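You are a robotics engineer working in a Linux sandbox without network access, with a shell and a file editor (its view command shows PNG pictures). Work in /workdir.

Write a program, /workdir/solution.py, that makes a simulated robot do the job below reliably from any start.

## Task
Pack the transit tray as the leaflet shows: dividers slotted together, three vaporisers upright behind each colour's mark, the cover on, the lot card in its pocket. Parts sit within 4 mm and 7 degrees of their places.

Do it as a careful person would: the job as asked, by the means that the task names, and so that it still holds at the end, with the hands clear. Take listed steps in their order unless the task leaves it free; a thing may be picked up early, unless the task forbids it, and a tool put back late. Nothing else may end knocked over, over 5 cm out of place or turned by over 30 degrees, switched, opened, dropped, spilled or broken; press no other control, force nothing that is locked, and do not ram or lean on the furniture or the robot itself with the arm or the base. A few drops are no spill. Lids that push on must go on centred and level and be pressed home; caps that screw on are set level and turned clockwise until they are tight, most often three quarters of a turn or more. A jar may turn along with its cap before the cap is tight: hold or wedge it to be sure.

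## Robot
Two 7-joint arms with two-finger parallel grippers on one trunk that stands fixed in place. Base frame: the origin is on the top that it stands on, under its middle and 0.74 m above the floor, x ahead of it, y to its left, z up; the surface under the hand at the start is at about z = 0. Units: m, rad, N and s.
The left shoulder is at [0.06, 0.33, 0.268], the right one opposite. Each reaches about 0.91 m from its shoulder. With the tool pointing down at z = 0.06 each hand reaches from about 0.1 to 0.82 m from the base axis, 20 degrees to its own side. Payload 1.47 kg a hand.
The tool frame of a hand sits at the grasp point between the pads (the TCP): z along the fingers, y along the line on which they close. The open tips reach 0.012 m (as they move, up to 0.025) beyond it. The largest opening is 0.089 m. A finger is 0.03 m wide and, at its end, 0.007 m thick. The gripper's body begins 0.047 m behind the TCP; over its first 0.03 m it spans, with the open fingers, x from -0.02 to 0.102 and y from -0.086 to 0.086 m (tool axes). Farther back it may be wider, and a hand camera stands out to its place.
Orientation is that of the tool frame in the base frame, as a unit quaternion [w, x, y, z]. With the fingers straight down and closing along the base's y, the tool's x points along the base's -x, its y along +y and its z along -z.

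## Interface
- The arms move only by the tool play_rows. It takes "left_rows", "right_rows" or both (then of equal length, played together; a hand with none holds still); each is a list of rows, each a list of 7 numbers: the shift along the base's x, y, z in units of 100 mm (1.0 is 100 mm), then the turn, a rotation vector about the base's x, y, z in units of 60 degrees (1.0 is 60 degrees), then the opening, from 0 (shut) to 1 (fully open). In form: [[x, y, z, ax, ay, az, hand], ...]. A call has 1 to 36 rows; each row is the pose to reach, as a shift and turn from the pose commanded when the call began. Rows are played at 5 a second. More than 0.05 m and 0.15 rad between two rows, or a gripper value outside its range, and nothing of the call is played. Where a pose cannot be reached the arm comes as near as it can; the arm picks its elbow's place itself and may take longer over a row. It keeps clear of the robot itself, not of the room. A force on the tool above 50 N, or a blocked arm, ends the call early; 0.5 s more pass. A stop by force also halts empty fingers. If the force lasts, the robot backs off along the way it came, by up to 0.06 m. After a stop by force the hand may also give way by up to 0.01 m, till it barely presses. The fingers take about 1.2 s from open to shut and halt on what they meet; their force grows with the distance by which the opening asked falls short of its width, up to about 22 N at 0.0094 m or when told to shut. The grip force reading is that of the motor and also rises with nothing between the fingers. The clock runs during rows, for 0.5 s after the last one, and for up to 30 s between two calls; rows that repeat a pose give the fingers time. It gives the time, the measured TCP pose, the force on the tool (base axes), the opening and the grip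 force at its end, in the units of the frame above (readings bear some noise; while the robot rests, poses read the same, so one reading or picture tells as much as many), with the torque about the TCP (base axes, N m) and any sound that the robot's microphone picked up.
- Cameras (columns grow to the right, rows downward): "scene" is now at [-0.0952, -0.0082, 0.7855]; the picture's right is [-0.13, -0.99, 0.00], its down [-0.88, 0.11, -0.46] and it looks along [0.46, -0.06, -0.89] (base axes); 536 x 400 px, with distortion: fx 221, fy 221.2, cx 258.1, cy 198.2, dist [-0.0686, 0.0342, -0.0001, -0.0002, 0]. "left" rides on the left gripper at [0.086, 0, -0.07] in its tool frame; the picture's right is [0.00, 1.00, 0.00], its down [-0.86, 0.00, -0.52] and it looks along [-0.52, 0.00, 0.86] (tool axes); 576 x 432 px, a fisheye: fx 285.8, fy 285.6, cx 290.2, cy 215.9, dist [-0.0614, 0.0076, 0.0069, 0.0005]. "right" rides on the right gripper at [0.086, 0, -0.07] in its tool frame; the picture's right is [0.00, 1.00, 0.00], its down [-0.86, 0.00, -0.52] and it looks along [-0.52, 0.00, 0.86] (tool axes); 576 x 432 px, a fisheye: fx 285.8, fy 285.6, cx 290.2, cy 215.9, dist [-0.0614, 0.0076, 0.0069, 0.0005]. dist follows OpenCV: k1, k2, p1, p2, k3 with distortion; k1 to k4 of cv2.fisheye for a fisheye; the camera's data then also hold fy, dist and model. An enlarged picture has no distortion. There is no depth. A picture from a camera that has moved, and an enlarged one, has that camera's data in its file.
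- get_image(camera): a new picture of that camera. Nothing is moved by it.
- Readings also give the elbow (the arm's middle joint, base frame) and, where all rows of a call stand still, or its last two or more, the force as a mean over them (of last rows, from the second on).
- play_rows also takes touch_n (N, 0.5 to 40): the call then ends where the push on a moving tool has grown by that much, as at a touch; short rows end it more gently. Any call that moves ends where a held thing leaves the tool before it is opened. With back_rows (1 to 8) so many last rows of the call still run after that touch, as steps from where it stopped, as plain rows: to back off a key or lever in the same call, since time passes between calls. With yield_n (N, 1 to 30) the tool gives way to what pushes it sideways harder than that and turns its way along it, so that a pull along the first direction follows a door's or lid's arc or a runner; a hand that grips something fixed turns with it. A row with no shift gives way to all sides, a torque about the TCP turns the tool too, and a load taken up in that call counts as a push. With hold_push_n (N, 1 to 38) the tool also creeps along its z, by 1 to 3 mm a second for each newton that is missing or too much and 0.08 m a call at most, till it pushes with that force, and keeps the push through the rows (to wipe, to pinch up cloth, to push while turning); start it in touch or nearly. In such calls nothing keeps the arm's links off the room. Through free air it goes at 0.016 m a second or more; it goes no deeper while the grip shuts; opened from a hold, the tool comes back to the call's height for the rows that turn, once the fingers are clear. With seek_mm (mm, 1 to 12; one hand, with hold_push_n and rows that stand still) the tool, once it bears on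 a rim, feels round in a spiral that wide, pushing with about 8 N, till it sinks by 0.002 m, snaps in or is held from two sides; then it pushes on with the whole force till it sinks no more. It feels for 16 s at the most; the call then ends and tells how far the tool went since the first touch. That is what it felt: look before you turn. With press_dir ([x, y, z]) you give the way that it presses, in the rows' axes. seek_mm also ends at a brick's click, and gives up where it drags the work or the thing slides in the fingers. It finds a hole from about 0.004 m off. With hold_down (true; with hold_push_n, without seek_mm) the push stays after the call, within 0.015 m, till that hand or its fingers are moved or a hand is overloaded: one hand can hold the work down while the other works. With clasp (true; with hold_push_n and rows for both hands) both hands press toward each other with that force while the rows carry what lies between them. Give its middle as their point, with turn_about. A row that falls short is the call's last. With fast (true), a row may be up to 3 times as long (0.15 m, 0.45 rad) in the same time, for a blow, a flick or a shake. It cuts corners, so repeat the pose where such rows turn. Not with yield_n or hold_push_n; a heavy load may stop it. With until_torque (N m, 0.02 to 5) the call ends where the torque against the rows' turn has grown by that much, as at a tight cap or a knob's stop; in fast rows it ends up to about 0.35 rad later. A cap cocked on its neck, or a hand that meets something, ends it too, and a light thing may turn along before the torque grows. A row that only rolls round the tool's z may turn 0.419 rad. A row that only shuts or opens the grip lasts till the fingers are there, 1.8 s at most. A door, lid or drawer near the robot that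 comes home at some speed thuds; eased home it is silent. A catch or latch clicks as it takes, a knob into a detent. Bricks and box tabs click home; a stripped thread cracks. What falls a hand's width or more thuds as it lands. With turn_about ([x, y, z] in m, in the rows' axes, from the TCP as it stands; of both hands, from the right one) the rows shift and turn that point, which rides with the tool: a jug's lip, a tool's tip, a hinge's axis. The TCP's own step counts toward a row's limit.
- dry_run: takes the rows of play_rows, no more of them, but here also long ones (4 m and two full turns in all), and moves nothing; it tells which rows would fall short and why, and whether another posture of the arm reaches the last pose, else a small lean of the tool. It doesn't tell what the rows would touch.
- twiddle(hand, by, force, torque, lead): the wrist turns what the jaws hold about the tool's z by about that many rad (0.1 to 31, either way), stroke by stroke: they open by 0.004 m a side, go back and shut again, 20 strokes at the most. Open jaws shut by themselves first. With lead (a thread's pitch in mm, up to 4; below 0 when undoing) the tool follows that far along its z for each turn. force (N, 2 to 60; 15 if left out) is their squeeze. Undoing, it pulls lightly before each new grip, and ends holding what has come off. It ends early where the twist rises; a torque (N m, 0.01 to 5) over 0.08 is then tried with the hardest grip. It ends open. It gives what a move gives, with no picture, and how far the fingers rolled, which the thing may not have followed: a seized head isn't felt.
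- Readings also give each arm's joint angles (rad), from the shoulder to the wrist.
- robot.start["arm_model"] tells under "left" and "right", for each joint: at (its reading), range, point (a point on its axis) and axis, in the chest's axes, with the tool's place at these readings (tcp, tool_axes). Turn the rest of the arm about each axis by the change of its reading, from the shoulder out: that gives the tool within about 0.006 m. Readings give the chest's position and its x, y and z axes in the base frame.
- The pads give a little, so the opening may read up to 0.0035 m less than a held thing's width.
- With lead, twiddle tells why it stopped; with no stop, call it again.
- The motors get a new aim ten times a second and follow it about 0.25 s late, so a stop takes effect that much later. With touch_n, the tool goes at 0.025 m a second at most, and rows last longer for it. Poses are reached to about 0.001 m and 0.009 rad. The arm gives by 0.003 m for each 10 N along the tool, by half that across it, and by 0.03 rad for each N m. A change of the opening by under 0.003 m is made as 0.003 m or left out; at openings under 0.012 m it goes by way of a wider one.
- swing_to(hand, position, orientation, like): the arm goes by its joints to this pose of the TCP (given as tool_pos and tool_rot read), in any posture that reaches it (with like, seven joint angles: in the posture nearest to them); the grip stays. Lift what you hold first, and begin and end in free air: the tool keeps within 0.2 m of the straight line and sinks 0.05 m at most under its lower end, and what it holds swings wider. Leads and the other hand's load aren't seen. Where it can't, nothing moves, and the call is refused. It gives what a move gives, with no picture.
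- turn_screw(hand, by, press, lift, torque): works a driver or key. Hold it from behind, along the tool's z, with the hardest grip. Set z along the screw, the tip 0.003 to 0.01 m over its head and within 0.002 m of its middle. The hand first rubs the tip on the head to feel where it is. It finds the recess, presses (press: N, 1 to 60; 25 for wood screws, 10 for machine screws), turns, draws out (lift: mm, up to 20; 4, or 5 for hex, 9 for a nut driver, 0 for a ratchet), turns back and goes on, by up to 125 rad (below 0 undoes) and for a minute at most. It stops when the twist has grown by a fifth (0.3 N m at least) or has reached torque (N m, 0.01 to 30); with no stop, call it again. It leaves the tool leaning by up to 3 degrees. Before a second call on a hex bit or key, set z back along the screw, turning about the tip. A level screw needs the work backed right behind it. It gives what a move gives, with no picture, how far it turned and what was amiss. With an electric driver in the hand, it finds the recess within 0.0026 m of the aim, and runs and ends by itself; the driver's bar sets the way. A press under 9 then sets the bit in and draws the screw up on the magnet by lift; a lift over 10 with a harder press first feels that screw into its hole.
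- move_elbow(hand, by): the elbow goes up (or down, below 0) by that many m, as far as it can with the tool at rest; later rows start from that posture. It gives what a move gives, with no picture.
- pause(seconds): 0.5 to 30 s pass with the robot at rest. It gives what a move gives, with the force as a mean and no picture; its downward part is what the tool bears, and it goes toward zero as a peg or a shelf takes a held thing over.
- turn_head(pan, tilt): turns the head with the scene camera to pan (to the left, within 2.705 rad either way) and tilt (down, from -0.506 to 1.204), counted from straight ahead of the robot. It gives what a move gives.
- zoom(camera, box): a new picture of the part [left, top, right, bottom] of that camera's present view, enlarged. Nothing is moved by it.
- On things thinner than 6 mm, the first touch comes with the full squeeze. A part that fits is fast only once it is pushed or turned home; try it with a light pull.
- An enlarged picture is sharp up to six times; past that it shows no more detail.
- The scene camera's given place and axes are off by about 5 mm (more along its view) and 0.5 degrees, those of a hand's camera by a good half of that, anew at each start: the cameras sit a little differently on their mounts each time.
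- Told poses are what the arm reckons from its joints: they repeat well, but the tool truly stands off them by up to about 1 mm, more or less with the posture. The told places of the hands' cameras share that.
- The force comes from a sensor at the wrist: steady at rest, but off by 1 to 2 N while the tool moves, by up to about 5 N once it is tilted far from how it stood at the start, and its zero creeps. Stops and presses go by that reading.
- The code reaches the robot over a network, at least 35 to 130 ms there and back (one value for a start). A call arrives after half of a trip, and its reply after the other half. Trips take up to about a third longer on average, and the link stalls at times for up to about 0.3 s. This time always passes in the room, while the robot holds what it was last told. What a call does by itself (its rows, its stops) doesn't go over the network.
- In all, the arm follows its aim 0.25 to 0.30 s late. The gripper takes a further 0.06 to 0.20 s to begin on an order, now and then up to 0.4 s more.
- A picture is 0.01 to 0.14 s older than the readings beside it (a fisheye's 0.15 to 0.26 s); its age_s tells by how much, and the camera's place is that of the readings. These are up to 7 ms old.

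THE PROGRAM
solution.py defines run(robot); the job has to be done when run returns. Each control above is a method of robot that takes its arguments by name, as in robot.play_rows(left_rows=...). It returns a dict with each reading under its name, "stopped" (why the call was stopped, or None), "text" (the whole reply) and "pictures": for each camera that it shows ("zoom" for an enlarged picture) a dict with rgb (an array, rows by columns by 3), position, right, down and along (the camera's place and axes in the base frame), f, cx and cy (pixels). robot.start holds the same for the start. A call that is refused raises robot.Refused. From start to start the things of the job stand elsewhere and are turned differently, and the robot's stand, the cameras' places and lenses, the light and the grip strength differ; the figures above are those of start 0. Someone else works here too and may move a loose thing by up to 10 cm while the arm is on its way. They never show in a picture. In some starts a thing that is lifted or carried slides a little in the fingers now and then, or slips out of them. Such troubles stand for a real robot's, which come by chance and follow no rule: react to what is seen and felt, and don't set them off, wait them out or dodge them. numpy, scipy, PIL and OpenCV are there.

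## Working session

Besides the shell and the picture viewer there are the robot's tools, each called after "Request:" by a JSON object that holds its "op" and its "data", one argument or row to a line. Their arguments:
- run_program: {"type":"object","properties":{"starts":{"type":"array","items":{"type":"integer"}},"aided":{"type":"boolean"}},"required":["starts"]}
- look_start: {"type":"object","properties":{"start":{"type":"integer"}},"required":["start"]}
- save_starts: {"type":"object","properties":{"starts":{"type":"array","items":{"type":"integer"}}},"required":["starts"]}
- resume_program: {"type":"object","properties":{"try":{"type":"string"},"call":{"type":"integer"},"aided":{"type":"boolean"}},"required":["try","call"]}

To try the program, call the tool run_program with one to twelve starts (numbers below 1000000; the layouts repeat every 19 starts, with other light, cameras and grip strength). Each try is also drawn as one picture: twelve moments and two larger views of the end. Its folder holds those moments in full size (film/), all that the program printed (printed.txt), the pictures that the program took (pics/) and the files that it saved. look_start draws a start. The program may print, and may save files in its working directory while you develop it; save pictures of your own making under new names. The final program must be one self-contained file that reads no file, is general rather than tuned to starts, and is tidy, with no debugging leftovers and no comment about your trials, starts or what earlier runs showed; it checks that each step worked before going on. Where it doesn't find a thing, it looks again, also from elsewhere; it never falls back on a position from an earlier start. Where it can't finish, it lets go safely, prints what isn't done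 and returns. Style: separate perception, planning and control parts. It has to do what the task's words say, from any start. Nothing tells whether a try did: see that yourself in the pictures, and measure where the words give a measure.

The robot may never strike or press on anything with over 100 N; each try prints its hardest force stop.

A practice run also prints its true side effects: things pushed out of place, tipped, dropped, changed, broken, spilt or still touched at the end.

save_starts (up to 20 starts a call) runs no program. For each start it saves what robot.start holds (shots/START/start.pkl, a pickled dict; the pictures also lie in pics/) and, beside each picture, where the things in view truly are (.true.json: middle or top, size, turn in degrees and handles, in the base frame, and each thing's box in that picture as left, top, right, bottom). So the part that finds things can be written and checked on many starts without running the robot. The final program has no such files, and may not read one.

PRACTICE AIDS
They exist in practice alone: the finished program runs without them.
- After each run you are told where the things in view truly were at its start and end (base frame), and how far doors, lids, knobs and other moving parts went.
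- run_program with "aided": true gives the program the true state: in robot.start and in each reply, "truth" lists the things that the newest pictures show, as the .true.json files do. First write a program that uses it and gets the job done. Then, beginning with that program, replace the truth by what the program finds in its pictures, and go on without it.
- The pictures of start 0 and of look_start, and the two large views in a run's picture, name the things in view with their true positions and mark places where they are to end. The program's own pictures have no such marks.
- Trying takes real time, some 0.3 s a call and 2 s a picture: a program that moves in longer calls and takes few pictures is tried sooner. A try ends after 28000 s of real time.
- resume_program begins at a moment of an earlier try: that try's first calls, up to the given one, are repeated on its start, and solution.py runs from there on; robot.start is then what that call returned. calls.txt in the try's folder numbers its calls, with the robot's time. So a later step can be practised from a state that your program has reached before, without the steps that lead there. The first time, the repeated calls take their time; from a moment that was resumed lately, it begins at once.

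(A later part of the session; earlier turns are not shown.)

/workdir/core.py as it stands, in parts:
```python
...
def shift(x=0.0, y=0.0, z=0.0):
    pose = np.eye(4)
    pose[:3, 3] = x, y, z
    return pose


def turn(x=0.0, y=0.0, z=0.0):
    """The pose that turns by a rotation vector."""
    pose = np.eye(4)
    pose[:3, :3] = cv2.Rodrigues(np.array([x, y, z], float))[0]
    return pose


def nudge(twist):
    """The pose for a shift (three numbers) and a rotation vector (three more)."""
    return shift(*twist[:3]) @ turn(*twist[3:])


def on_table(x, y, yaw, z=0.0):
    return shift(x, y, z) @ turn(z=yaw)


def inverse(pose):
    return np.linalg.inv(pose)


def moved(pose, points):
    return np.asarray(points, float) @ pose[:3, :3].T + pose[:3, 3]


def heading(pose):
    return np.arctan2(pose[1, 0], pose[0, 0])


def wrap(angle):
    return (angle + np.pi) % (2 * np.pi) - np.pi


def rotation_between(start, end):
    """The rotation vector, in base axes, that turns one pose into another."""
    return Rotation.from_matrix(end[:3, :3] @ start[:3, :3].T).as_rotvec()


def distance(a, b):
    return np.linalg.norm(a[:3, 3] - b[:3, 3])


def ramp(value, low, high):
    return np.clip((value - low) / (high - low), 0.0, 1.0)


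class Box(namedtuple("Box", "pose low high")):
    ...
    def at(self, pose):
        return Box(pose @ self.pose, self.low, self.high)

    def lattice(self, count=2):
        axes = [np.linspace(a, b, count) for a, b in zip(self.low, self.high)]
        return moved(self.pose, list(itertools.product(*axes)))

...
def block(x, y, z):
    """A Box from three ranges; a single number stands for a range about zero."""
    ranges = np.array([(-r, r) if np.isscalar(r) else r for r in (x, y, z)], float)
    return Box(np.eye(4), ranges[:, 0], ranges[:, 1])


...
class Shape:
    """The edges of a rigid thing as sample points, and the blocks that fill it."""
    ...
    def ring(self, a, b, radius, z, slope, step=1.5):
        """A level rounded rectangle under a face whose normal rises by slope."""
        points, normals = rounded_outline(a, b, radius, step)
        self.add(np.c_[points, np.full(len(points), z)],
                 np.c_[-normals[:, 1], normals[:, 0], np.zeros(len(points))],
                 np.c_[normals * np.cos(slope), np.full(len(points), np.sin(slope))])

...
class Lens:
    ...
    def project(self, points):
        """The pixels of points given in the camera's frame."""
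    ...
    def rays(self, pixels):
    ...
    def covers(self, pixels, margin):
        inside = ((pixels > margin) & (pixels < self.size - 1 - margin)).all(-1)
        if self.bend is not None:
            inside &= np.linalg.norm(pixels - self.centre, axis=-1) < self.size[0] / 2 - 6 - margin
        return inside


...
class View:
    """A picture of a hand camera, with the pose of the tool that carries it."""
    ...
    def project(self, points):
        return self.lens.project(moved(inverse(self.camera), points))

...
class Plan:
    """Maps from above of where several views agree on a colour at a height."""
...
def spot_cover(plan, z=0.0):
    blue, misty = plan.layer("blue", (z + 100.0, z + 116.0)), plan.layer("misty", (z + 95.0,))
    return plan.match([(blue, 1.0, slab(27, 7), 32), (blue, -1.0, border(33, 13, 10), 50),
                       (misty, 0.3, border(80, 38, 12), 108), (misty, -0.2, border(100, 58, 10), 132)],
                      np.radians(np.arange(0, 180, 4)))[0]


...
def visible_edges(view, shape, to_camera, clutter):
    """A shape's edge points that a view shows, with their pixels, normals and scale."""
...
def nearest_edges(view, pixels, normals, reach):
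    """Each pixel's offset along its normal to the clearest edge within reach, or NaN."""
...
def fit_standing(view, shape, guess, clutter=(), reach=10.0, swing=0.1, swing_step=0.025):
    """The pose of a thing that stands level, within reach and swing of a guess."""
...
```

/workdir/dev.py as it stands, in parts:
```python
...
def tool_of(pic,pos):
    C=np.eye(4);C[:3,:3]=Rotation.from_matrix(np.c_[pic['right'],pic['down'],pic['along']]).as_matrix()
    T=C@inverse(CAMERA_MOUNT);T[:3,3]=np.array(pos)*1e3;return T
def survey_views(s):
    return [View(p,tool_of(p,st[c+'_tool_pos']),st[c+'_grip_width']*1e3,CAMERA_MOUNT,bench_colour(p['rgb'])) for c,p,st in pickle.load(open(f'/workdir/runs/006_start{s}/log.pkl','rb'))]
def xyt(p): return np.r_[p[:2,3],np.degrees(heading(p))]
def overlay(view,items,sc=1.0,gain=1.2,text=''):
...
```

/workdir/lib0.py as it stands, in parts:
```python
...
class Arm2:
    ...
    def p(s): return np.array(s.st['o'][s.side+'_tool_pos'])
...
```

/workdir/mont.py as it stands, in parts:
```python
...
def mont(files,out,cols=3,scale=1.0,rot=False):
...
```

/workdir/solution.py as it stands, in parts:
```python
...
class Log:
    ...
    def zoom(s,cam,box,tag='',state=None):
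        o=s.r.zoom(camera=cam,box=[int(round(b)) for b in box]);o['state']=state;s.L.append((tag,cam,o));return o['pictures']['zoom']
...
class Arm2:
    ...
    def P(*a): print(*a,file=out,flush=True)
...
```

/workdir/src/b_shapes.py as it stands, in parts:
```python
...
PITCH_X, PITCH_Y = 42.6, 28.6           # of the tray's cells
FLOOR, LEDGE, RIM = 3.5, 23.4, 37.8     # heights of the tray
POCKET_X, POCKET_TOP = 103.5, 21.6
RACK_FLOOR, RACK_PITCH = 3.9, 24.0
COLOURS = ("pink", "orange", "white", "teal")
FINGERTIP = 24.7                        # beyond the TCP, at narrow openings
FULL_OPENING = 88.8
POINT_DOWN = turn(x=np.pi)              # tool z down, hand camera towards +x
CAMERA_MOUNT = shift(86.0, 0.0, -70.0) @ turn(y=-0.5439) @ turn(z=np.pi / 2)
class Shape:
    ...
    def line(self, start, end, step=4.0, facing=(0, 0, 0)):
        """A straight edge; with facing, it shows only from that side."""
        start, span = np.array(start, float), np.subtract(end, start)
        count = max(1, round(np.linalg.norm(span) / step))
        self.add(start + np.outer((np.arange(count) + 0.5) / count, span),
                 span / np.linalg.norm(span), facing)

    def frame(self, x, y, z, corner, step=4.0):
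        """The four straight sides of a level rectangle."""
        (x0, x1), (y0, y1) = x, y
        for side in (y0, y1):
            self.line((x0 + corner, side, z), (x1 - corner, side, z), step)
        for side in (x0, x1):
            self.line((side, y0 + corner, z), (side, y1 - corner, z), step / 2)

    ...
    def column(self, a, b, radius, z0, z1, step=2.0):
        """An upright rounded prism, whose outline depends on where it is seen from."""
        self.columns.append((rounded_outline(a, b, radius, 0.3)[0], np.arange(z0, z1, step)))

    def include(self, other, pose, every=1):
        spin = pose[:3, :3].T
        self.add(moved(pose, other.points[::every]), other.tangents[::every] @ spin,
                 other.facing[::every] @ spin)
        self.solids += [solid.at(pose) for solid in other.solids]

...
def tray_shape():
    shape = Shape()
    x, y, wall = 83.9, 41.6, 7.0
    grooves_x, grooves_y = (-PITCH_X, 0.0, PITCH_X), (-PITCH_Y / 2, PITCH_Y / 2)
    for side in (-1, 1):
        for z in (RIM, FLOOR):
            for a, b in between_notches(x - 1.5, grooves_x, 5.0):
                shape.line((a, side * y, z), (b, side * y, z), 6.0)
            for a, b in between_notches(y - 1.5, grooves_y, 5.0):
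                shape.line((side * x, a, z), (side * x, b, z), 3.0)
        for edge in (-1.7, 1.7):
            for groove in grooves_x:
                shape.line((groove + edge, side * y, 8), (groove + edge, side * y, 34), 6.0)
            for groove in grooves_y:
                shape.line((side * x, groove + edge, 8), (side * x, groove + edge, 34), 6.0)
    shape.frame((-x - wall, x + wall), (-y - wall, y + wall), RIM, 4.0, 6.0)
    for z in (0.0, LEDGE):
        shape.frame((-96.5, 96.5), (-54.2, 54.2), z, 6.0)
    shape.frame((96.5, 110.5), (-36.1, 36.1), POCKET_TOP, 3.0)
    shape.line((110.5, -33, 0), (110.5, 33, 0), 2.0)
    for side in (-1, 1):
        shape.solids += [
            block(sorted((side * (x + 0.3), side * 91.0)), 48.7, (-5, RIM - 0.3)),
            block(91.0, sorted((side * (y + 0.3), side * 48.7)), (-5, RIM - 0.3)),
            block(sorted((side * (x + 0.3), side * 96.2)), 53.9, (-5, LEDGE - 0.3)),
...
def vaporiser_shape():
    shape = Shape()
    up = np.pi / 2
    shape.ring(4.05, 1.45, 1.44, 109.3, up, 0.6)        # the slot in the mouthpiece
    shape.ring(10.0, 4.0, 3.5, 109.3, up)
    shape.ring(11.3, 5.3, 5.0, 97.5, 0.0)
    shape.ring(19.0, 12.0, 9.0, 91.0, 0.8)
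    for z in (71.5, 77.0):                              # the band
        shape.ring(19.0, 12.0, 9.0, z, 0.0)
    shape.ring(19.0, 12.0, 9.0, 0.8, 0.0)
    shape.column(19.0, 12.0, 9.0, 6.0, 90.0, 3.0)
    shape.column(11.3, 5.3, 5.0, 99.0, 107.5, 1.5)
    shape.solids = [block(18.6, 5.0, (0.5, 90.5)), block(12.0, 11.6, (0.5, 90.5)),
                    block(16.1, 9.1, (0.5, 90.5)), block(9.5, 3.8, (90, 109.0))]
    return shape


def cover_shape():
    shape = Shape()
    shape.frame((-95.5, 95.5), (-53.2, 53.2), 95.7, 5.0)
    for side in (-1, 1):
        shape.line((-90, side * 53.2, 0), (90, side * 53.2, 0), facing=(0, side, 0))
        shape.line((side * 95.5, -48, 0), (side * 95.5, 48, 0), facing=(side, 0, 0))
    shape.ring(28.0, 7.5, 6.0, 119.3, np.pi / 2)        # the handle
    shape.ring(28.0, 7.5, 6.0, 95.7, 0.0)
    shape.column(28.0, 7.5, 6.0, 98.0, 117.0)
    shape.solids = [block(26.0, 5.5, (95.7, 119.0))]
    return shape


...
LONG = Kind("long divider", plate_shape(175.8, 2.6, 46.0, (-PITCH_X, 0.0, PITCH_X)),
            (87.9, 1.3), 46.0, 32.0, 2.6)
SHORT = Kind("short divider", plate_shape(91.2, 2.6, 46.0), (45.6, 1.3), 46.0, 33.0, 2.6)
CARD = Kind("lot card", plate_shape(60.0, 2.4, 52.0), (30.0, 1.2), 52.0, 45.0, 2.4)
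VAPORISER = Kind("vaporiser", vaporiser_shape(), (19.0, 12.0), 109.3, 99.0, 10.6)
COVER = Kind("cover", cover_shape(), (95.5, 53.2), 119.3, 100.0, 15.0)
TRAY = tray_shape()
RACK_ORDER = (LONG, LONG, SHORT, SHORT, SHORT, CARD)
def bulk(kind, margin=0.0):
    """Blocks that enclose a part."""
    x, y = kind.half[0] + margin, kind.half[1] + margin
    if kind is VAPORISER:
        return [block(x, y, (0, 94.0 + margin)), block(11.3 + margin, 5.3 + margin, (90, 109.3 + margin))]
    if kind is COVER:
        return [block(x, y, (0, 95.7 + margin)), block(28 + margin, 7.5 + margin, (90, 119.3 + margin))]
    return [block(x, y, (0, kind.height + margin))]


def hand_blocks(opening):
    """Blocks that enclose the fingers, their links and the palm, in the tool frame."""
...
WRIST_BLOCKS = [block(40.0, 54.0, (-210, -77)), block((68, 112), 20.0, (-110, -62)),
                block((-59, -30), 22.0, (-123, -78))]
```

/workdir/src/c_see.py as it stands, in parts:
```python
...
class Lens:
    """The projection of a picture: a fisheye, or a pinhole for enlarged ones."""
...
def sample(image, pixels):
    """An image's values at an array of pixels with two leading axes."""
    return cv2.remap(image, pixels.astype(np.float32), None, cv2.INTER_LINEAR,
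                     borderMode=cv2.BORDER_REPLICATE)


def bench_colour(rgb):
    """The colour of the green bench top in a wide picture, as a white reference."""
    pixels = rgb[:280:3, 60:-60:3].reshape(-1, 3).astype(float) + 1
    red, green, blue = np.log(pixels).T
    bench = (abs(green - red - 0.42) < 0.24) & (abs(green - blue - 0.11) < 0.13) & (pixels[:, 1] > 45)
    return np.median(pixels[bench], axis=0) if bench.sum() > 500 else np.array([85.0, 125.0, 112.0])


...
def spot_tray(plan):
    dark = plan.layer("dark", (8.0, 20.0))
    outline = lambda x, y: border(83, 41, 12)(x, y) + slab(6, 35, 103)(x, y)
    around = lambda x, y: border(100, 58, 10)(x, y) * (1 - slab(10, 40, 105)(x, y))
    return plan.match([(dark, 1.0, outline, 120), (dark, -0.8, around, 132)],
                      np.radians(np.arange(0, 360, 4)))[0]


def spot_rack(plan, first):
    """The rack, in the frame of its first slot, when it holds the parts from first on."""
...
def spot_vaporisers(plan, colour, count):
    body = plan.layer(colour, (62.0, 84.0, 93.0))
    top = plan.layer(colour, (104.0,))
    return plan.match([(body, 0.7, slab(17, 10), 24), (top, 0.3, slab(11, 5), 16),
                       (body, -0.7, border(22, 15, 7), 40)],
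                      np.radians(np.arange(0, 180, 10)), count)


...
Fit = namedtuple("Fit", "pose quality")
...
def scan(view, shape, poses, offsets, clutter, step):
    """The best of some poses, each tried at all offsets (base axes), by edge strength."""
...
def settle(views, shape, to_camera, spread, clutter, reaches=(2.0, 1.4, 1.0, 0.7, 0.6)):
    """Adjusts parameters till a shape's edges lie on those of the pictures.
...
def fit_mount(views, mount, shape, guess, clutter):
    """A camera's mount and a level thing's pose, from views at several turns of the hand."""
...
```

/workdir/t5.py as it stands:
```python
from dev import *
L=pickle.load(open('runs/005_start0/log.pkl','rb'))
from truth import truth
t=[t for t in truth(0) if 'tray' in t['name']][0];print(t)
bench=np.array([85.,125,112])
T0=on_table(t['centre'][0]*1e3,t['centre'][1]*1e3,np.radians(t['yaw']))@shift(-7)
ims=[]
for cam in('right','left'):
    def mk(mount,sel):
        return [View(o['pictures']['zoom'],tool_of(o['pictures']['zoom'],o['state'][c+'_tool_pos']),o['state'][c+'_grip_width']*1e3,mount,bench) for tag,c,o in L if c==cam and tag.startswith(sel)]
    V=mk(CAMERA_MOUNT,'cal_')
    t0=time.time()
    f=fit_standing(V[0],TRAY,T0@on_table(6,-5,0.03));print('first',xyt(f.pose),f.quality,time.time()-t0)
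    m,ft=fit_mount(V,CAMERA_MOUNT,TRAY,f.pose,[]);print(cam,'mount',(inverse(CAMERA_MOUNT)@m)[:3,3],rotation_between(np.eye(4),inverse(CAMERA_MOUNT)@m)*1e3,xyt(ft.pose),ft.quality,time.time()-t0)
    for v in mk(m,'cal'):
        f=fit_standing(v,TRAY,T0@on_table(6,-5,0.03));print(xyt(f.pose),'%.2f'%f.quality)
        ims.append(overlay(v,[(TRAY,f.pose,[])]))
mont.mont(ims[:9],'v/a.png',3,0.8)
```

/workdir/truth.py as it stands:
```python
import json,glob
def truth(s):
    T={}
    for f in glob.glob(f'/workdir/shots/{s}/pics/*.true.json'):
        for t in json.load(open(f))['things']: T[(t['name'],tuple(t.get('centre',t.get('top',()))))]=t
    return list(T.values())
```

View /workdir/v/a.png

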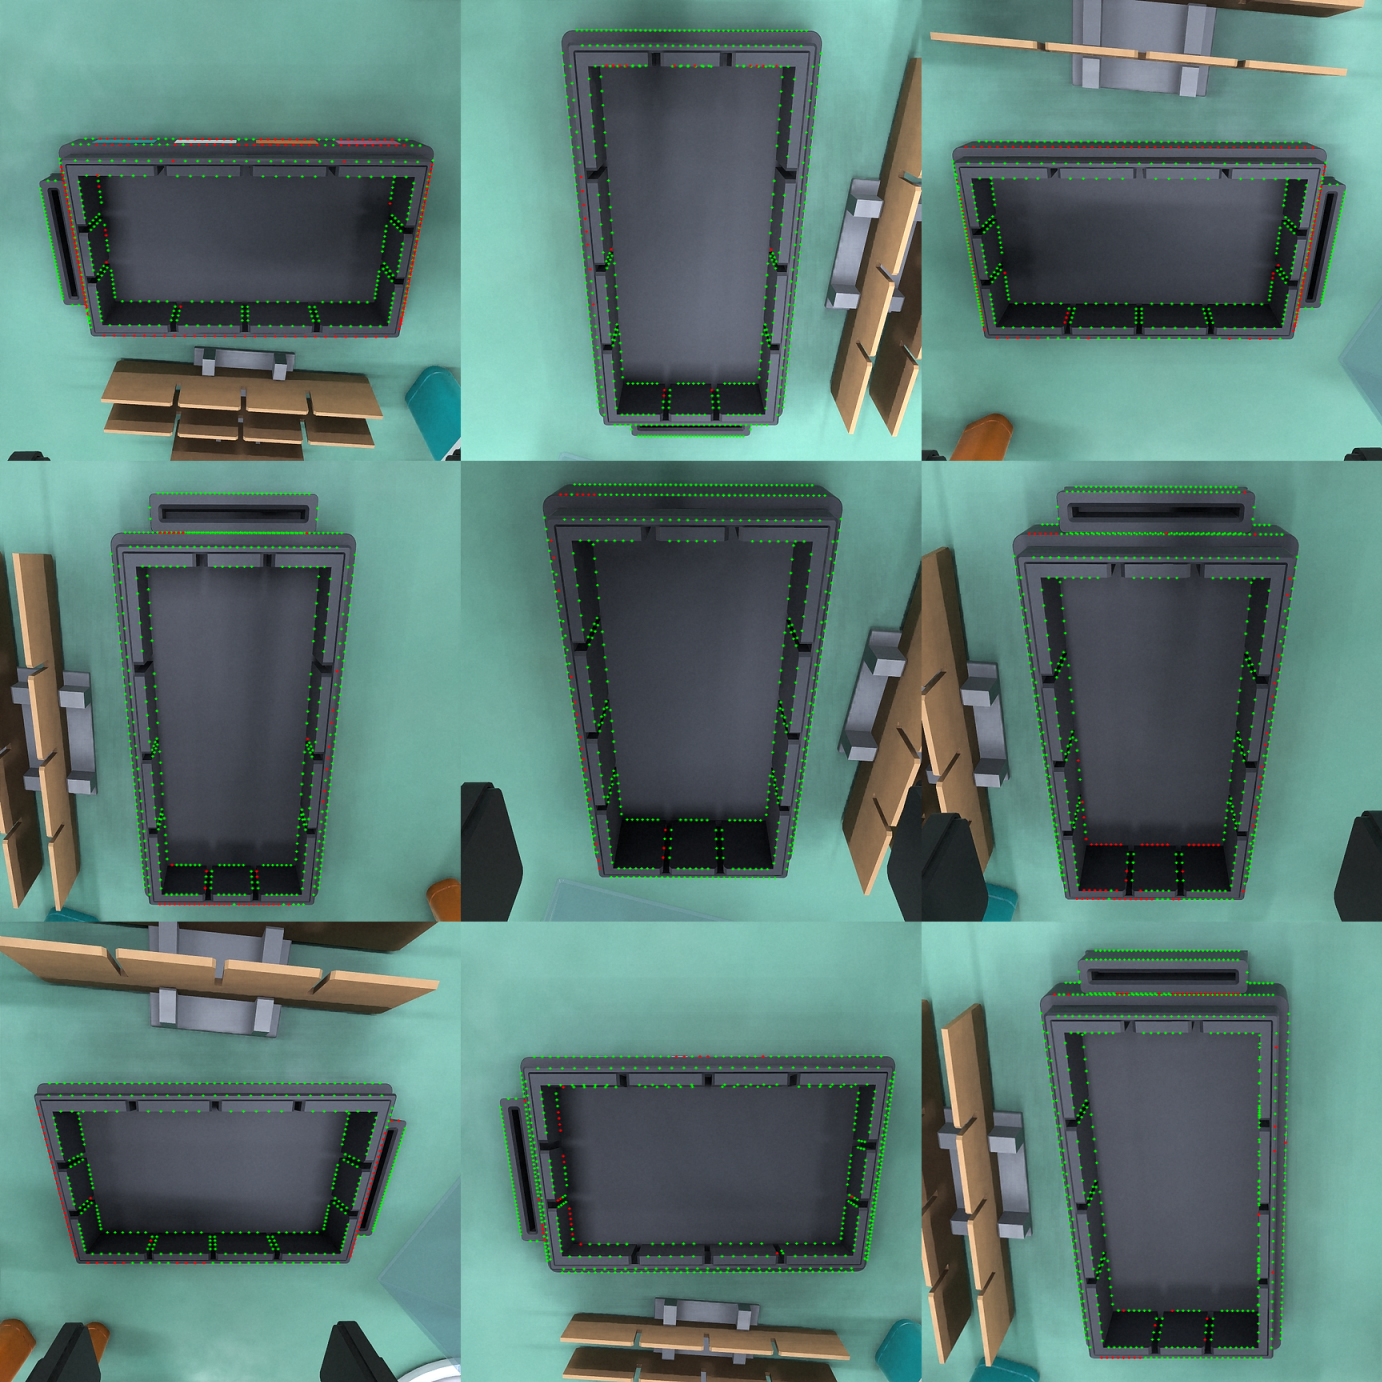

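```bash
cd /workdir && python3 - <<'EOF'
import re
s=open('src/b_shapes.py').read()
s=s.replace("""    shape.frame((-x - wall, x + wall), (-y - wall, y + wall), RIM, 4.0, 6.0)
""","""        for out, z, outside in ((7.0, RIM, 1), (8.1, RIM - 1.1, -1)):      # the rim's chamfer
            shape.line((-x, side * (y + out), z), (x, side * (y + out), z), 6.0, (0, side * outside, 0))
            shape.line((side * (x + out), -y, z), (side * (x + out), y, z), 3.0, (side * outside, 0, 0))
""").replace("x, y, wall = 83.9, 41.6, 7.0","x, y = 83.9, 41.6")
open('src/b_shapes.py','w').write(s)
EOF
sed -i "s/V=mk(CAMERA_MOUNT,'cal_')/V=mk(CAMERA_MOUNT,'cal')/" t5.py; python3 t5.py
cat > t6.py <<'EOF'
from dev import *
from truth import truth
bench=np.array([85.,125,112]);T=truth(0)
def mk(run,sel,mount=CAMERA_MOUNT):
    return [View(o['pictures']['zoom'],tool_of(o['pictures']['zoom'],o['state'][c+'_tool_pos']),o['state'][c+'_grip_width']*1e3,mount,bench) for tag,c,o in pickle.load(open(f'runs/{run}_start0/log.pkl','rb')) if tag.startswith(sel)]
ims=[]
sc,c=spot_cover(Plan(survey_views(0)))
for v in mk('005','cover',CAMERA_MOUNT@shift(-1,-.2,-1)):
    f=fit_standing(v,COVER.shape,c);print(xyt(f.pose),f.quality);ims.append(overlay(v,[(COVER.shape,f.pose,[])]))
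for v in mk('004','vap',CAMERA_MOUNT@shift(1,0,1.2)@turn(.0012,.0033,.0013))[::2]:
    it=[]
    for t in T:
        if 'vapor' in t['name']:
            g=on_table(t['centre'][0]*1e3+4,t['centre'][1]*1e3-4,0)
            px=v.project(moved(g,[[0,0,100]]))
            if v.lens.covers(px,30)[0]:
                t0=time.time();f=fit_standing(v,VAPORISER.shape,g,reach=12,swing=np.pi/2,swing_step=0.12);print(t['name'],t['centre'],t['yaw'],xyt(f.pose),f.quality,time.time()-t0);it.append((VAPORISER.shape,f.pose,[]))
    ims.append(overlay(v,it))
mont.mont(ims,'v/a.png',3,0.8)
# top-down orthophoto at z=0 from scene cam to find the post
st=pickle.load(open('shots/0/start.pkl','rb'));p=st['pictures']['scene']
import lib0
for uv in((246,268),(266,268),(256,262),(233,399),(281,399)):
    d=cv2.undistortPoints(np.array([[uv]],float),np.array([[p['f'],0,p['cx']],[0,p['fy'],p['cy']],[0,0,1]]),np.array(p['dist']))[0,0]
    r=d[0]*np.array(p['right'])+d[1]*np.array(p['down'])+np.array(p['along']);o=np.array(p['position']);print(uv,(o-r*o[2]/r[2])*1e3)
cv2.imwrite('v/b.png',cv2.resize(p['rgb'][200:400,130:390,::-1],None,fx=3,fy=3,interpolation=cv2.INTER_CUBIC))
EOF
python3 t6.py
```

```text
{'name': 'transit tray', 'centre': [0.286, -0.068, 0.019], 'size': [0.207, 0.108, 0.038], 'yaw': -86.0, 'tilt': 0, 'foot_top_z': [0.0, 0.038], 'box': [35, 34, 158, 138]}
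first [286.01 -59.52 -86.14] 0.8044178 0.18234920501708984
right mount [-0.89 -0.06 -0.88] [ 2.65 -1.62  2.16] [285.13 -60.93 -86.25] 0.69660586 0.45041441917419434
[285.03 -60.82 -86.28] 0.67
[285.13 -60.95 -86.26] 0.89
[285.11 -61.   -86.24] 0.81
[285.3  -61.35 -86.29] 0.93
[285.13 -61.1  -86.27] 0.86
[285.15 -60.96 -86.27] 0.84
[285.17 -60.96 -86.23] 0.93
[285.05 -60.91 -86.26] 0.80
[285.14 -60.72 -86.25] 0.93
first [286.02 -63.06 -86.58] 0.60759723 0.13552212715148926
left mount [ 0.75 -0.79  1.09] [-1.47  3.96  0.61] [285.79 -61.18 -86.51] 0.5771637 0.4006519317626953
[285.79 -61.17 -86.58] 0.73
[285.87 -61.3  -86.52] 0.90
[285.73 -60.91 -86.46] 0.70
[285.77 -61.21 -86.51] 0.88
[285.91 -61.52 -86.52] 0.86
[285.83 -61.17 -86.5 ] 0.80
[285.82 -61.3  -86.49] 0.91
[285.55 -61.06 -86.51] 0.76
[285.81 -60.75 -86.49] 0.84
[ 281.14 -284.44  162.27] 0.7539426
[ 281.25 -284.55  162.3 ] 0.5610634
[ 281.85 -284.73  162.51] 0.57309216
[ 280.62 -284.44  162.33] 0.6372323
pink vaporiser [0.354, 0.175, 0.055] -67.0 [355.64 174.76 -66.84] 0.8358797 0.293001651763916
pink vaporiser [0.354, 0.175, 0.055] -67.0 [354.88 175.13 -67.41] 0.85497683 0.264270544052124
(246, 268) [44.5  16.31  0.  ]
(266, 268) [ 35.84 -52.36   0.  ]
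(256, 262) [ 60.59 -20.53   0.  ]
(233, 399) [-307.16   89.     -0.  ]
(281, 399) [-323.97  -43.72    0.  ]
```

View /workdir/v/a.png

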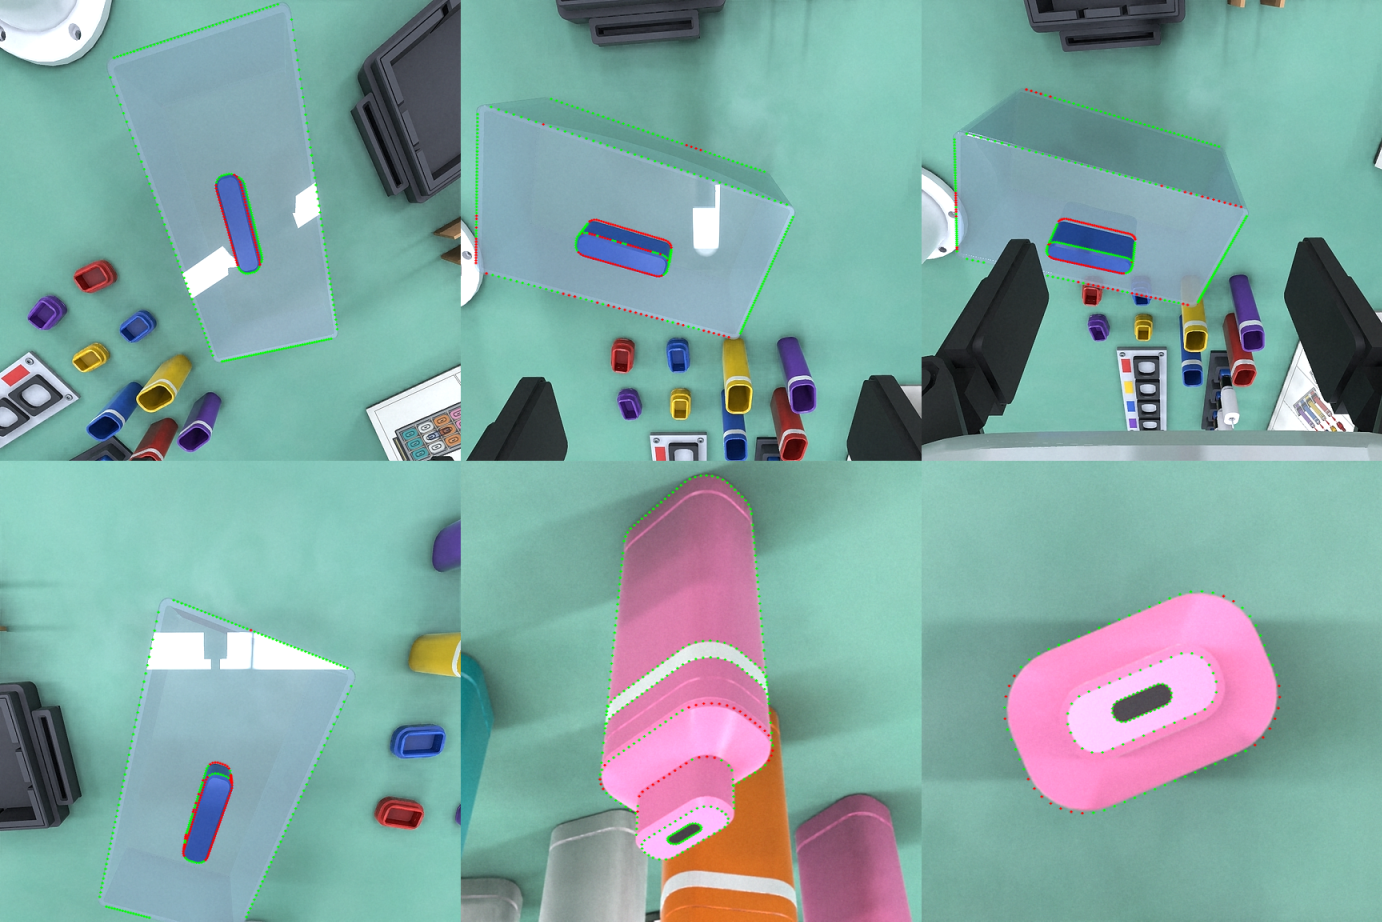

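View /workdir/v/b.png

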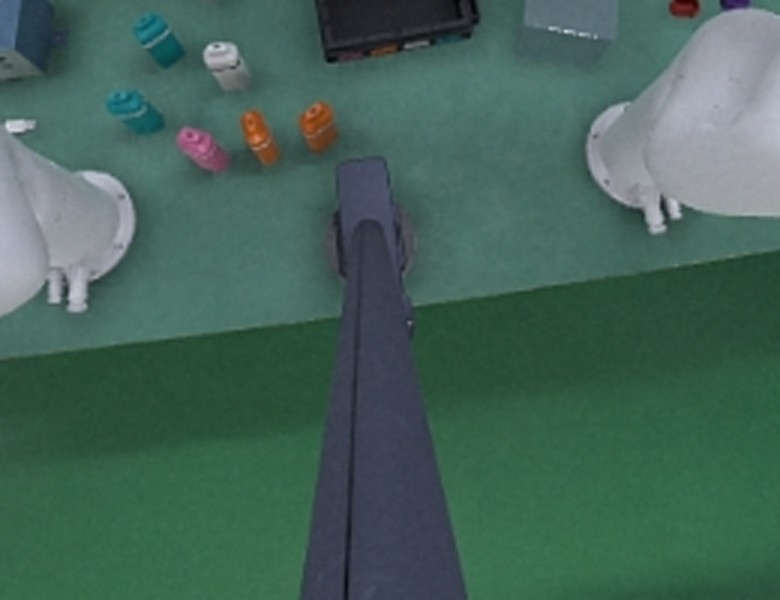

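```bash
cd /workdir && cat > t7.py <<'EOF'
exec(open('t6.py').read().split("ims=[]")[0])
from scipy.optimize import least_squares
def ringfit(VP,p0,slope,solids,free):
    p=np.array(p0,float)
    for reach in(2,1.2,0.8):
        M=[]
        for v,pose in VP:
            s=Shape();s.ring(*p,slope,0.8);s.solids=solids
            pts,px,nr,sc=visible_edges(v,s,inverse(v.camera)@pose,v.hand)
            if len(pts)<5: continue
            off,top=nearest_edges(v,px,nr,max(2,reach*np.median(sc)));k=np.isfinite(off)
            M.append((v,pose,(px+off[:,None]*nr)[k],sc[k]))
        def res(x):
            q=p.copy();q[free]=x;a,b,r,z=q;out=[]
            for v,pose,px,sc in M:
                C=inverse(pose)@v.camera;d=v.lens.rays(px)@C[:3,:3].T;P=C[:3,3]+d*((z-C[2,3])/d[:,2])[:,None]
                e=abs(P[:,:2])-[a-r,b-r];out.append(np.linalg.norm(np.maximum(e,0),axis=1)+np.minimum(e.max(1),0)-r)
            return np.r_[np.concatenate(out),0.1*(x-np.array(p0)[free])]
        p[free]=least_squares(res,p[free],loss='cauchy',f_scale=0.3).x
    print(p0,'->',p,np.median(abs(res(p[free]))))
sc,c=spot_cover(Plan(survey_views(0)))
VP=[(v,fit_standing(v,COVER.shape,c).pose) for v in mk('005','cover',CAMERA_MOUNT@nudge([-.9,-.06,-.9,.0026,-.0016,.002]))]
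ringfit(VP,(28,7.5,6,119.3),np.pi/2,[],[0,1,2,3]);ringfit(VP,(28,7.5,6,95.7),0,[],[0,1,2,3])
g=on_table(355,175,np.radians(-67))
VP=[(v,fit_standing(v,VAPORISER.shape,g).pose) for v in mk('004','vap',CAMERA_MOUNT@nudge([.75,-.8,1.1,-.0015,.004,.0006]))]
print([xyt(p) for v,p in VP])
for p0,sl,fr in(((4.05,1.45,1.44,109.3),1.57,[0,1,3]),((10,4,3.5,109.3),1.57,[0,1,2,3]),((11.3,5.3,5,97.5),0,[3]),((19,12,9,91),0.8,[0,1,2,3]),((19,12,9,71.5),0,[3]),((19,12,9,77),0,[3]),((19,12,9,.8),0,[3])):
    ringfit(VP if sl else VP[:2],p0,sl,[],fr)
mont.mont([overlay(v,[(VAPORISER.shape,p,[])]) for v,p in VP[:2]],'v/a.png',2,1.0)
EOF
python3 t7.py
```

```text
(28, 7.5, 6, 119.3) -> [ 27.98   8.07   6.24 119.21] 0.08853433350938822
(28, 7.5, 6, 95.7) -> [27.96  7.96  6.28 99.04] 0.06148693562725249
[array([355.26, 174.77, -66.57]), array([355.32, 174.82, -66.59]), array([354.65, 175.02, -67.11])]
(4.05, 1.45, 1.44, 109.3) -> [  4.04   1.43   1.44 109.28] 0.022734174666197315
(10, 4, 3.5, 109.3) -> [  9.95   3.96   3.43 109.27] 0.036182363225305325
(11.3, 5.3, 5, 97.5) -> [11.3   5.3   5.   96.86] 0.05333014963983107
(19, 12, 9, 91) -> [18.6  11.82  9.15 91.15] 0.09562510503763022
(19, 12, 9, 71.5) -> [19.   12.    9.   71.71] 0.04669557470760033
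(19, 12, 9, 77) -> [19.   12.    9.   77.02] 0.0511356318838363
(19, 12, 9, 0.8) -> [19.   12.    9.    0.86] 0.06114131863907346
```

View /workdir/v/a.png

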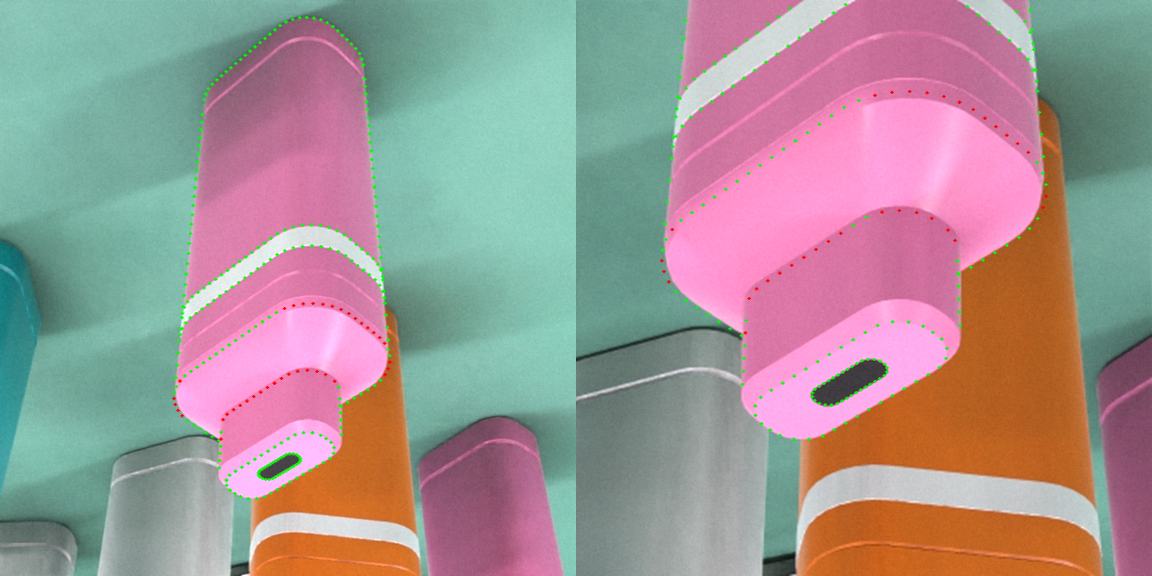

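```bash
cd /workdir && python3 - <<'EOF'
s=open('src/b_shapes.py').read()
s=s.replace("shape.ring(11.3, 5.3, 5.0, 97.5, 0.0)","shape.ring(11.3, 5.3, 5.0, 96.9, 0.0)")
s=s.replace("shape.ring(19.0, 12.0, 9.0, 91.0, 0.8)","shape.ring(18.6, 11.8, 9.0, 91.2, 0.8)")
s=s.replace("(71.5, 77.0)","(71.7, 77.0)")
s=s.replace("""    shape.ring(28.0, 7.5, 6.0, 119.3, np.pi / 2)        # the handle
    shape.ring(28.0, 7.5, 6.0, 95.7, 0.0)
    shape.column(28.0, 7.5, 6.0, 98.0, 117.0)
    shape.solids = [block(26.0, 5.5, (95.7, 119.0))]""","""    shape.ring(28.0, 8.0, 6.2, 119.2, np.pi / 2, 3.0)   # the handle
    shape.ring(28.0, 8.0, 6.2, 99.0, 0.0, 3.0)
    shape.column(28.0, 8.0, 6.2, 101.0, 117.0)
    shape.solids = [block(26.0, 6.0, (99.0, 119.0))]""")
s=s.replace('(95.5, 53.2), 119.3, 100.0, 15.0)','(95.5, 53.2), 119.2, 103.0, 16.0)')
s=s.replace("return [block(x, y, (0, 95.7 + margin)), block(28 + margin, 7.5 + margin, (90, 119.3 + margin))]","return [block(x, y, (0, 99.0 + margin)), block(28 + margin, 8 + margin, (90, 119.2 + margin))]")
s=s.replace("(87.9, 1.3), 46.0, 32.0, 2.6)","(87.9, 1.3), 46.0, 33.0, 2.6)").replace("(45.6, 1.3), 46.0, 33.0, 2.6)","(45.6, 1.3), 46.0, 35.0, 2.6)")
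open('src/b_shapes.py','w').write(s)
s=open('src/c_see.py').read()
s=s.rstrip('\n')+'''


def fit_held(view, shape, hold):
    """The pose, in the tool frame, of a part that may have slid between the fingers."""
    pads = shift(z=FINGERTIP - 6.0)

    def refine(start):
        def to_camera(p, v):
            return inverse(v.camera) @ v.tool @ pads @ nudge(p) @ inverse(pads) @ start

        values, (quality,) = settle([view], shape, to_camera, (1.5, 1.0, 1.5, 0.004, 0.02, 0.006), [])
        return Fit(pads @ nudge(values) @ inverse(pads) @ start, quality)

    steps = np.arange(-8.0, 8.1)
    scanned = scan(view, shape, [view.tool @ pads @ turn(y=pitch) @ inverse(pads) @ hold
                                 for pitch in np.arange(-0.24, 0.25, 0.02)],
                   [view.tool[:3, :3] @ (x, 0, z + 4) for x in steps for z in steps], [], 1.0)
    as_taken, slid = refine(hold), refine(inverse(view.tool) @ scanned)
    return slid if slid.quality > as_taken.quality + 0.08 else as_taken


def colour_shares(view, points):
    """How much of each vaporiser colour a view shows at some points."""
    pixels = view.project(points)[None]
    return np.array([sample(view.colour(name), pixels).mean() for name in COLOURS])


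def read_marks(view, tray):
    """The colours of the four marks from -x to +x, and the clearness of the worst."""
    shares = [colour_shares(view, block((x - 11, x + 11), (-54.3, -54.3), (8.5, 15.5)).at(tray).lattice(5))
              for x in PITCH_X * (np.arange(4) - 1.5)]
    order = max(itertools.permutations(range(4)),
                key=lambda order: sum(shares[k][c] for k, c in enumerate(order)))
    return [COLOURS[c] for c in order], sorted(shares[k][c] for k, c in enumerate(order))[1]


'''
open('src/c_see.py','w').write(s)
EOF
cat > src/d_plan.py <<'EOF'
# =============================================================================
# Planning: what is where, and what is to go where
# =============================================================================

CARD_LEAN = np.radians(14.0)    # keeps the hand off the cover while the card goes in


@dataclass(eq=False)
class Part:
    """A part that still stands outside the tray."""
    kind: Kind
    pose: np.ndarray
    colour: str = ""

    def blocks(self, margin=0.0):
        return [b.at(self.pose) for b in bulk(self.kind, margin)]


@dataclass(eq=False)
class Place:
    """A part's place in the frame of the tray.

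    The part is let go at the pose release. On its way there it meets a guide
    at each of the heights above that pose that guides lists.
    """
    kind: Kind
    seat: np.ndarray
    release: np.ndarray
    guides: tuple
    colour: str = ""
    filled: bool = False

    def __str__(self):
        return f"{self.colour} {self.kind.name}".strip()


def packing_list(marks):
    """All places, in the order of the leaflet."""
    crest = FLOOR + LONG.height
    places = []
    for side in (1, -1):
        seat = shift(0, side * PITCH_Y / 2, FLOOR)
        places.append(Place(LONG, seat, seat, (RIM - FLOOR,)))
    for k in (0, -1, 1):
        seat = on_table(k * PITCH_X, 0, np.pi / 2, FLOOR)
        short_by = SHORT.height - SHORT.grip_z + 2.0    # the fingers don't fit between the long ones
        places.append(Place(SHORT, seat, seat @ shift(z=short_by),
                            (crest - FLOOR - short_by, RIM - FLOOR - short_by, 23.0 - short_by)))
    for k, colour in enumerate(marks):
        for row in (0, 1, -1):
            seat = shift((k - 1.5) * PITCH_X, row * PITCH_Y, FLOOR)
            places.append(Place(VAPORISER, seat, seat, (crest - FLOOR, RIM - FLOOR), colour))
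    seat = shift(z=LEDGE)
    places.append(Place(COVER, seat, seat, (RIM - LEDGE,)))
    upright = turn(z=np.pi / 2)
    places.append(Place(CARD, shift(POCKET_X, 0, FLOOR) @ upright,
                        shift(POCKET_X - 0.7, 0, 16.0) @ turn(y=CARD_LEAN) @ upright, (POCKET_TOP - 16.0,)))
    return places


class Scene:
    """The tray, its places and the parts that are still outside it."""

    def __init__(self):
        self.tray = None
        self.places = []
        self.loose = []

    def packed(self, *kinds):
        return [place for place in self.places if place.filled and (place.kind in kinds or not kinds)]

    def tray_shape(self):
        """The edges of the tray together with those of the dividers in it."""
        shape = Shape()
        shape.include(TRAY, np.eye(4))
        for place in self.packed(LONG, SHORT):
            shape.include(place.kind.shape, place.seat)
        return shape

    def blocks(self, but=None, margin=0.0):
        """Blocks for all loose parts but one, and for the tall ones in the tray."""
        parts = [part for part in self.loose if part is not but]
        parts += [Part(place.kind, self.tray @ place.seat) for place in self.packed(VAPORISER)
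                  if place is not but]
        return [b for part in parts for b in part.blocks(margin)]


# =============================================================================
# Planning: the arms' reach, grasps and paths
# =============================================================================

CARRY_Z = 135.0         # of a carried part's underside
TRAVEL_Z = 300.0        # of the TCP when the arm swings
PILLARS = ((60.0, 330.0, 50.0), (60.0, -330.0, 50.0), (0.0, 0.0, 45.0))     # x, y, radius

Route = namedtuple("Route", "cost side part hold width lookout grasp release")


class ArmModel:
    """The kinematics of one arm."""

    def __init__(self, start, side):
        model = start["arm_model"][side]
        chest = shift(*1000 * np.array(start["chest position"]))
        chest[:3, :3] = np.transpose(start["chest axes"])
        tool = shift(*1000 * np.array(model["tcp"]))
        tool[:3, :3] = Rotation.from_matrix(np.transpose(model["tool_axes"])).as_matrix()
        self.side, self.tool = side, chest @ tool
        self.rest, self.limits = np.array(model["at"]), np.array(model["range"])
        self.points = moved(chest, 1000 * np.array(model["point"]))
        self.axes = np.array(model["axis"]) @ chest[:3, :3].T
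        self.base = self.points[0, :2]

    def forward(self, angles):
        """The tool's pose and the Jacobian."""
        chain, axes, points = np.eye(4), [], []
        for axis, point, angle in zip(self.axes, self.points, angles - self.rest):
            axes.append(chain[:3, :3] @ axis)
            points.append(moved(chain, point))
            chain = chain @ shift(*point) @ turn(*axis * angle) @ shift(*-point)
        pose = chain @ self.tool
        return pose, np.vstack([np.cross(axes, pose[:3, 3] - points).T, np.transpose(axes)])

    def polar(self, pose):
        """The distance and the bearing of a pose from the arm's base."""
        x, y = pose[:2, 3] - self.base
        return np.hypot(x, y), np.arctan2(y, x)

    def roll(self, pose):
        """The hand's heading against the outward direction; the wrist ends near half a turn."""
        return wrap(heading(pose) - self.polar(pose)[1])

    def posture(self, pose):
        """Joint angles for a pose with the elbow in the arm's upright plane, or None."""
        free, weights = [0, 1, 3, 4, 5, 6], np.array([1, 1, 1, 300, 300, 300]) / 1000
        angles = np.array([self.polar(pose)[1] * self.axes[0, 2], -0.3, 0.0, 2.2, 0.0, 1.3, 0.0])
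        angles[6] = rotation_between(self.forward(angles)[0], pose)[2] * self.forward(angles)[1][5, 6]
        for _ in range(30):
            reached, jacobian = self.forward(angles)
            error = weights * np.r_[pose[:3, 3] - reached[:3, 3], rotation_between(reached, pose)]
            if np.linalg.norm(error) < 1e-4:
                angles[6] = wrap(angles[6])
                return angles
            slopes = weights[:, None] * jacobian[:, free]
            change = slopes.T @ np.linalg.solve(slopes @ slopes.T + 1e-4 * np.eye(6), error)
            angles[free] += change * min(1.0, 0.4 / abs(change).max())
        return None

    def strain(self, pose):
        """A cost that grows as a pose nears the ends of the arm's reach."""
        angles = self.posture(pose)
        if angles is None:
            return np.inf
        room = np.minimum(angles - self.limits[:, 0], self.limits[:, 1] - angles)
        folded = self.limits[3, 1] - angles[3]      # past this the elbow has to swing aside
        if min(room[[0, 1, 4, 5, 6]]) < 0.06:
            return np.inf
        return (2 * ramp(folded, 0.15, -0.3) + 3 * ramp(angles[3], 1.3, 0.6)
                + ramp(room[6], 0.7, 0.0) * (1 + 3 * ramp(folded, 0.15, -0.1)))

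    def path(self, start, end):
        """Poses from one to another that keep off the arm's base and the wrist's end stop."""
        (near, first), (far, last) = self.polar(start), self.polar(end)
        rolled = self.roll(end) - self.roll(start)
        if abs(wrap(heading(end) - heading(start))) < 0.3 and distance(start, end) < 60:
            rolled = wrap(rolled)
        yaw = last - first + rolled
        lean = rotation_between(turn(z=yaw) @ start, end)
        count = int(max(distance(start, end) / 27, (abs(yaw) + np.linalg.norm(lean)) / 0.09)) + 2
        poses = []
        for t in (1 - np.cos(np.pi * np.arange(1, count + 1) / count)) / 2:
            pose = turn(*lean * t) @ turn(z=yaw * t) @ start
            pose[:3, 3] = (1 - t) * start[:3, 3] + t * end[:3, 3]
            outward = pose[:2, 3] - self.base
            pose[:2, 3] = self.base + outward * max(1.0, min(near, far, 260.0) / np.linalg.norm(outward))
            poses.append(pose)
        return poses


def clearance(pose, opening, obstacles):
    """The least distance of the hand at a pose from some blocks and from the robot's pillars."""
    hand = [b.at(pose) for b in hand_blocks(opening) + WRIST_BLOCKS]
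    points = np.vstack([b.lattice(3) for b in hand])
    gaps = [(np.hypot(points[:, 0] - x, points[:, 1] - y) - radius).min() for x, y, radius in PILLARS]
    near = [b for b in obstacles if b.gap(pose[None, :3, 3])[0] < 130]
    if near:
        corners = np.vstack([b.lattice(3) for b in near])
        gaps += [b.gap(points).min() for b in near] + [b.gap(corners).min() for b in hand]
    return min(gaps)


def grasps(kind):
    """Ways to hold a part, as (cost, width, pose of the tool in the part's frame)."""
    ways = [(0.0, kind.width, 0.0, 0.0)]
    if kind is VAPORISER:
        ways += [(2.5, 22.6, np.pi / 2, 0.0)]
        ways += [(cost + 4 * abs(pitch), width, yaw, pitch) for cost, width, yaw, _ in ways
                 for pitch in (-0.45, -0.25, 0.25, 0.45)]
    for cost, width, yaw, pitch in ways:
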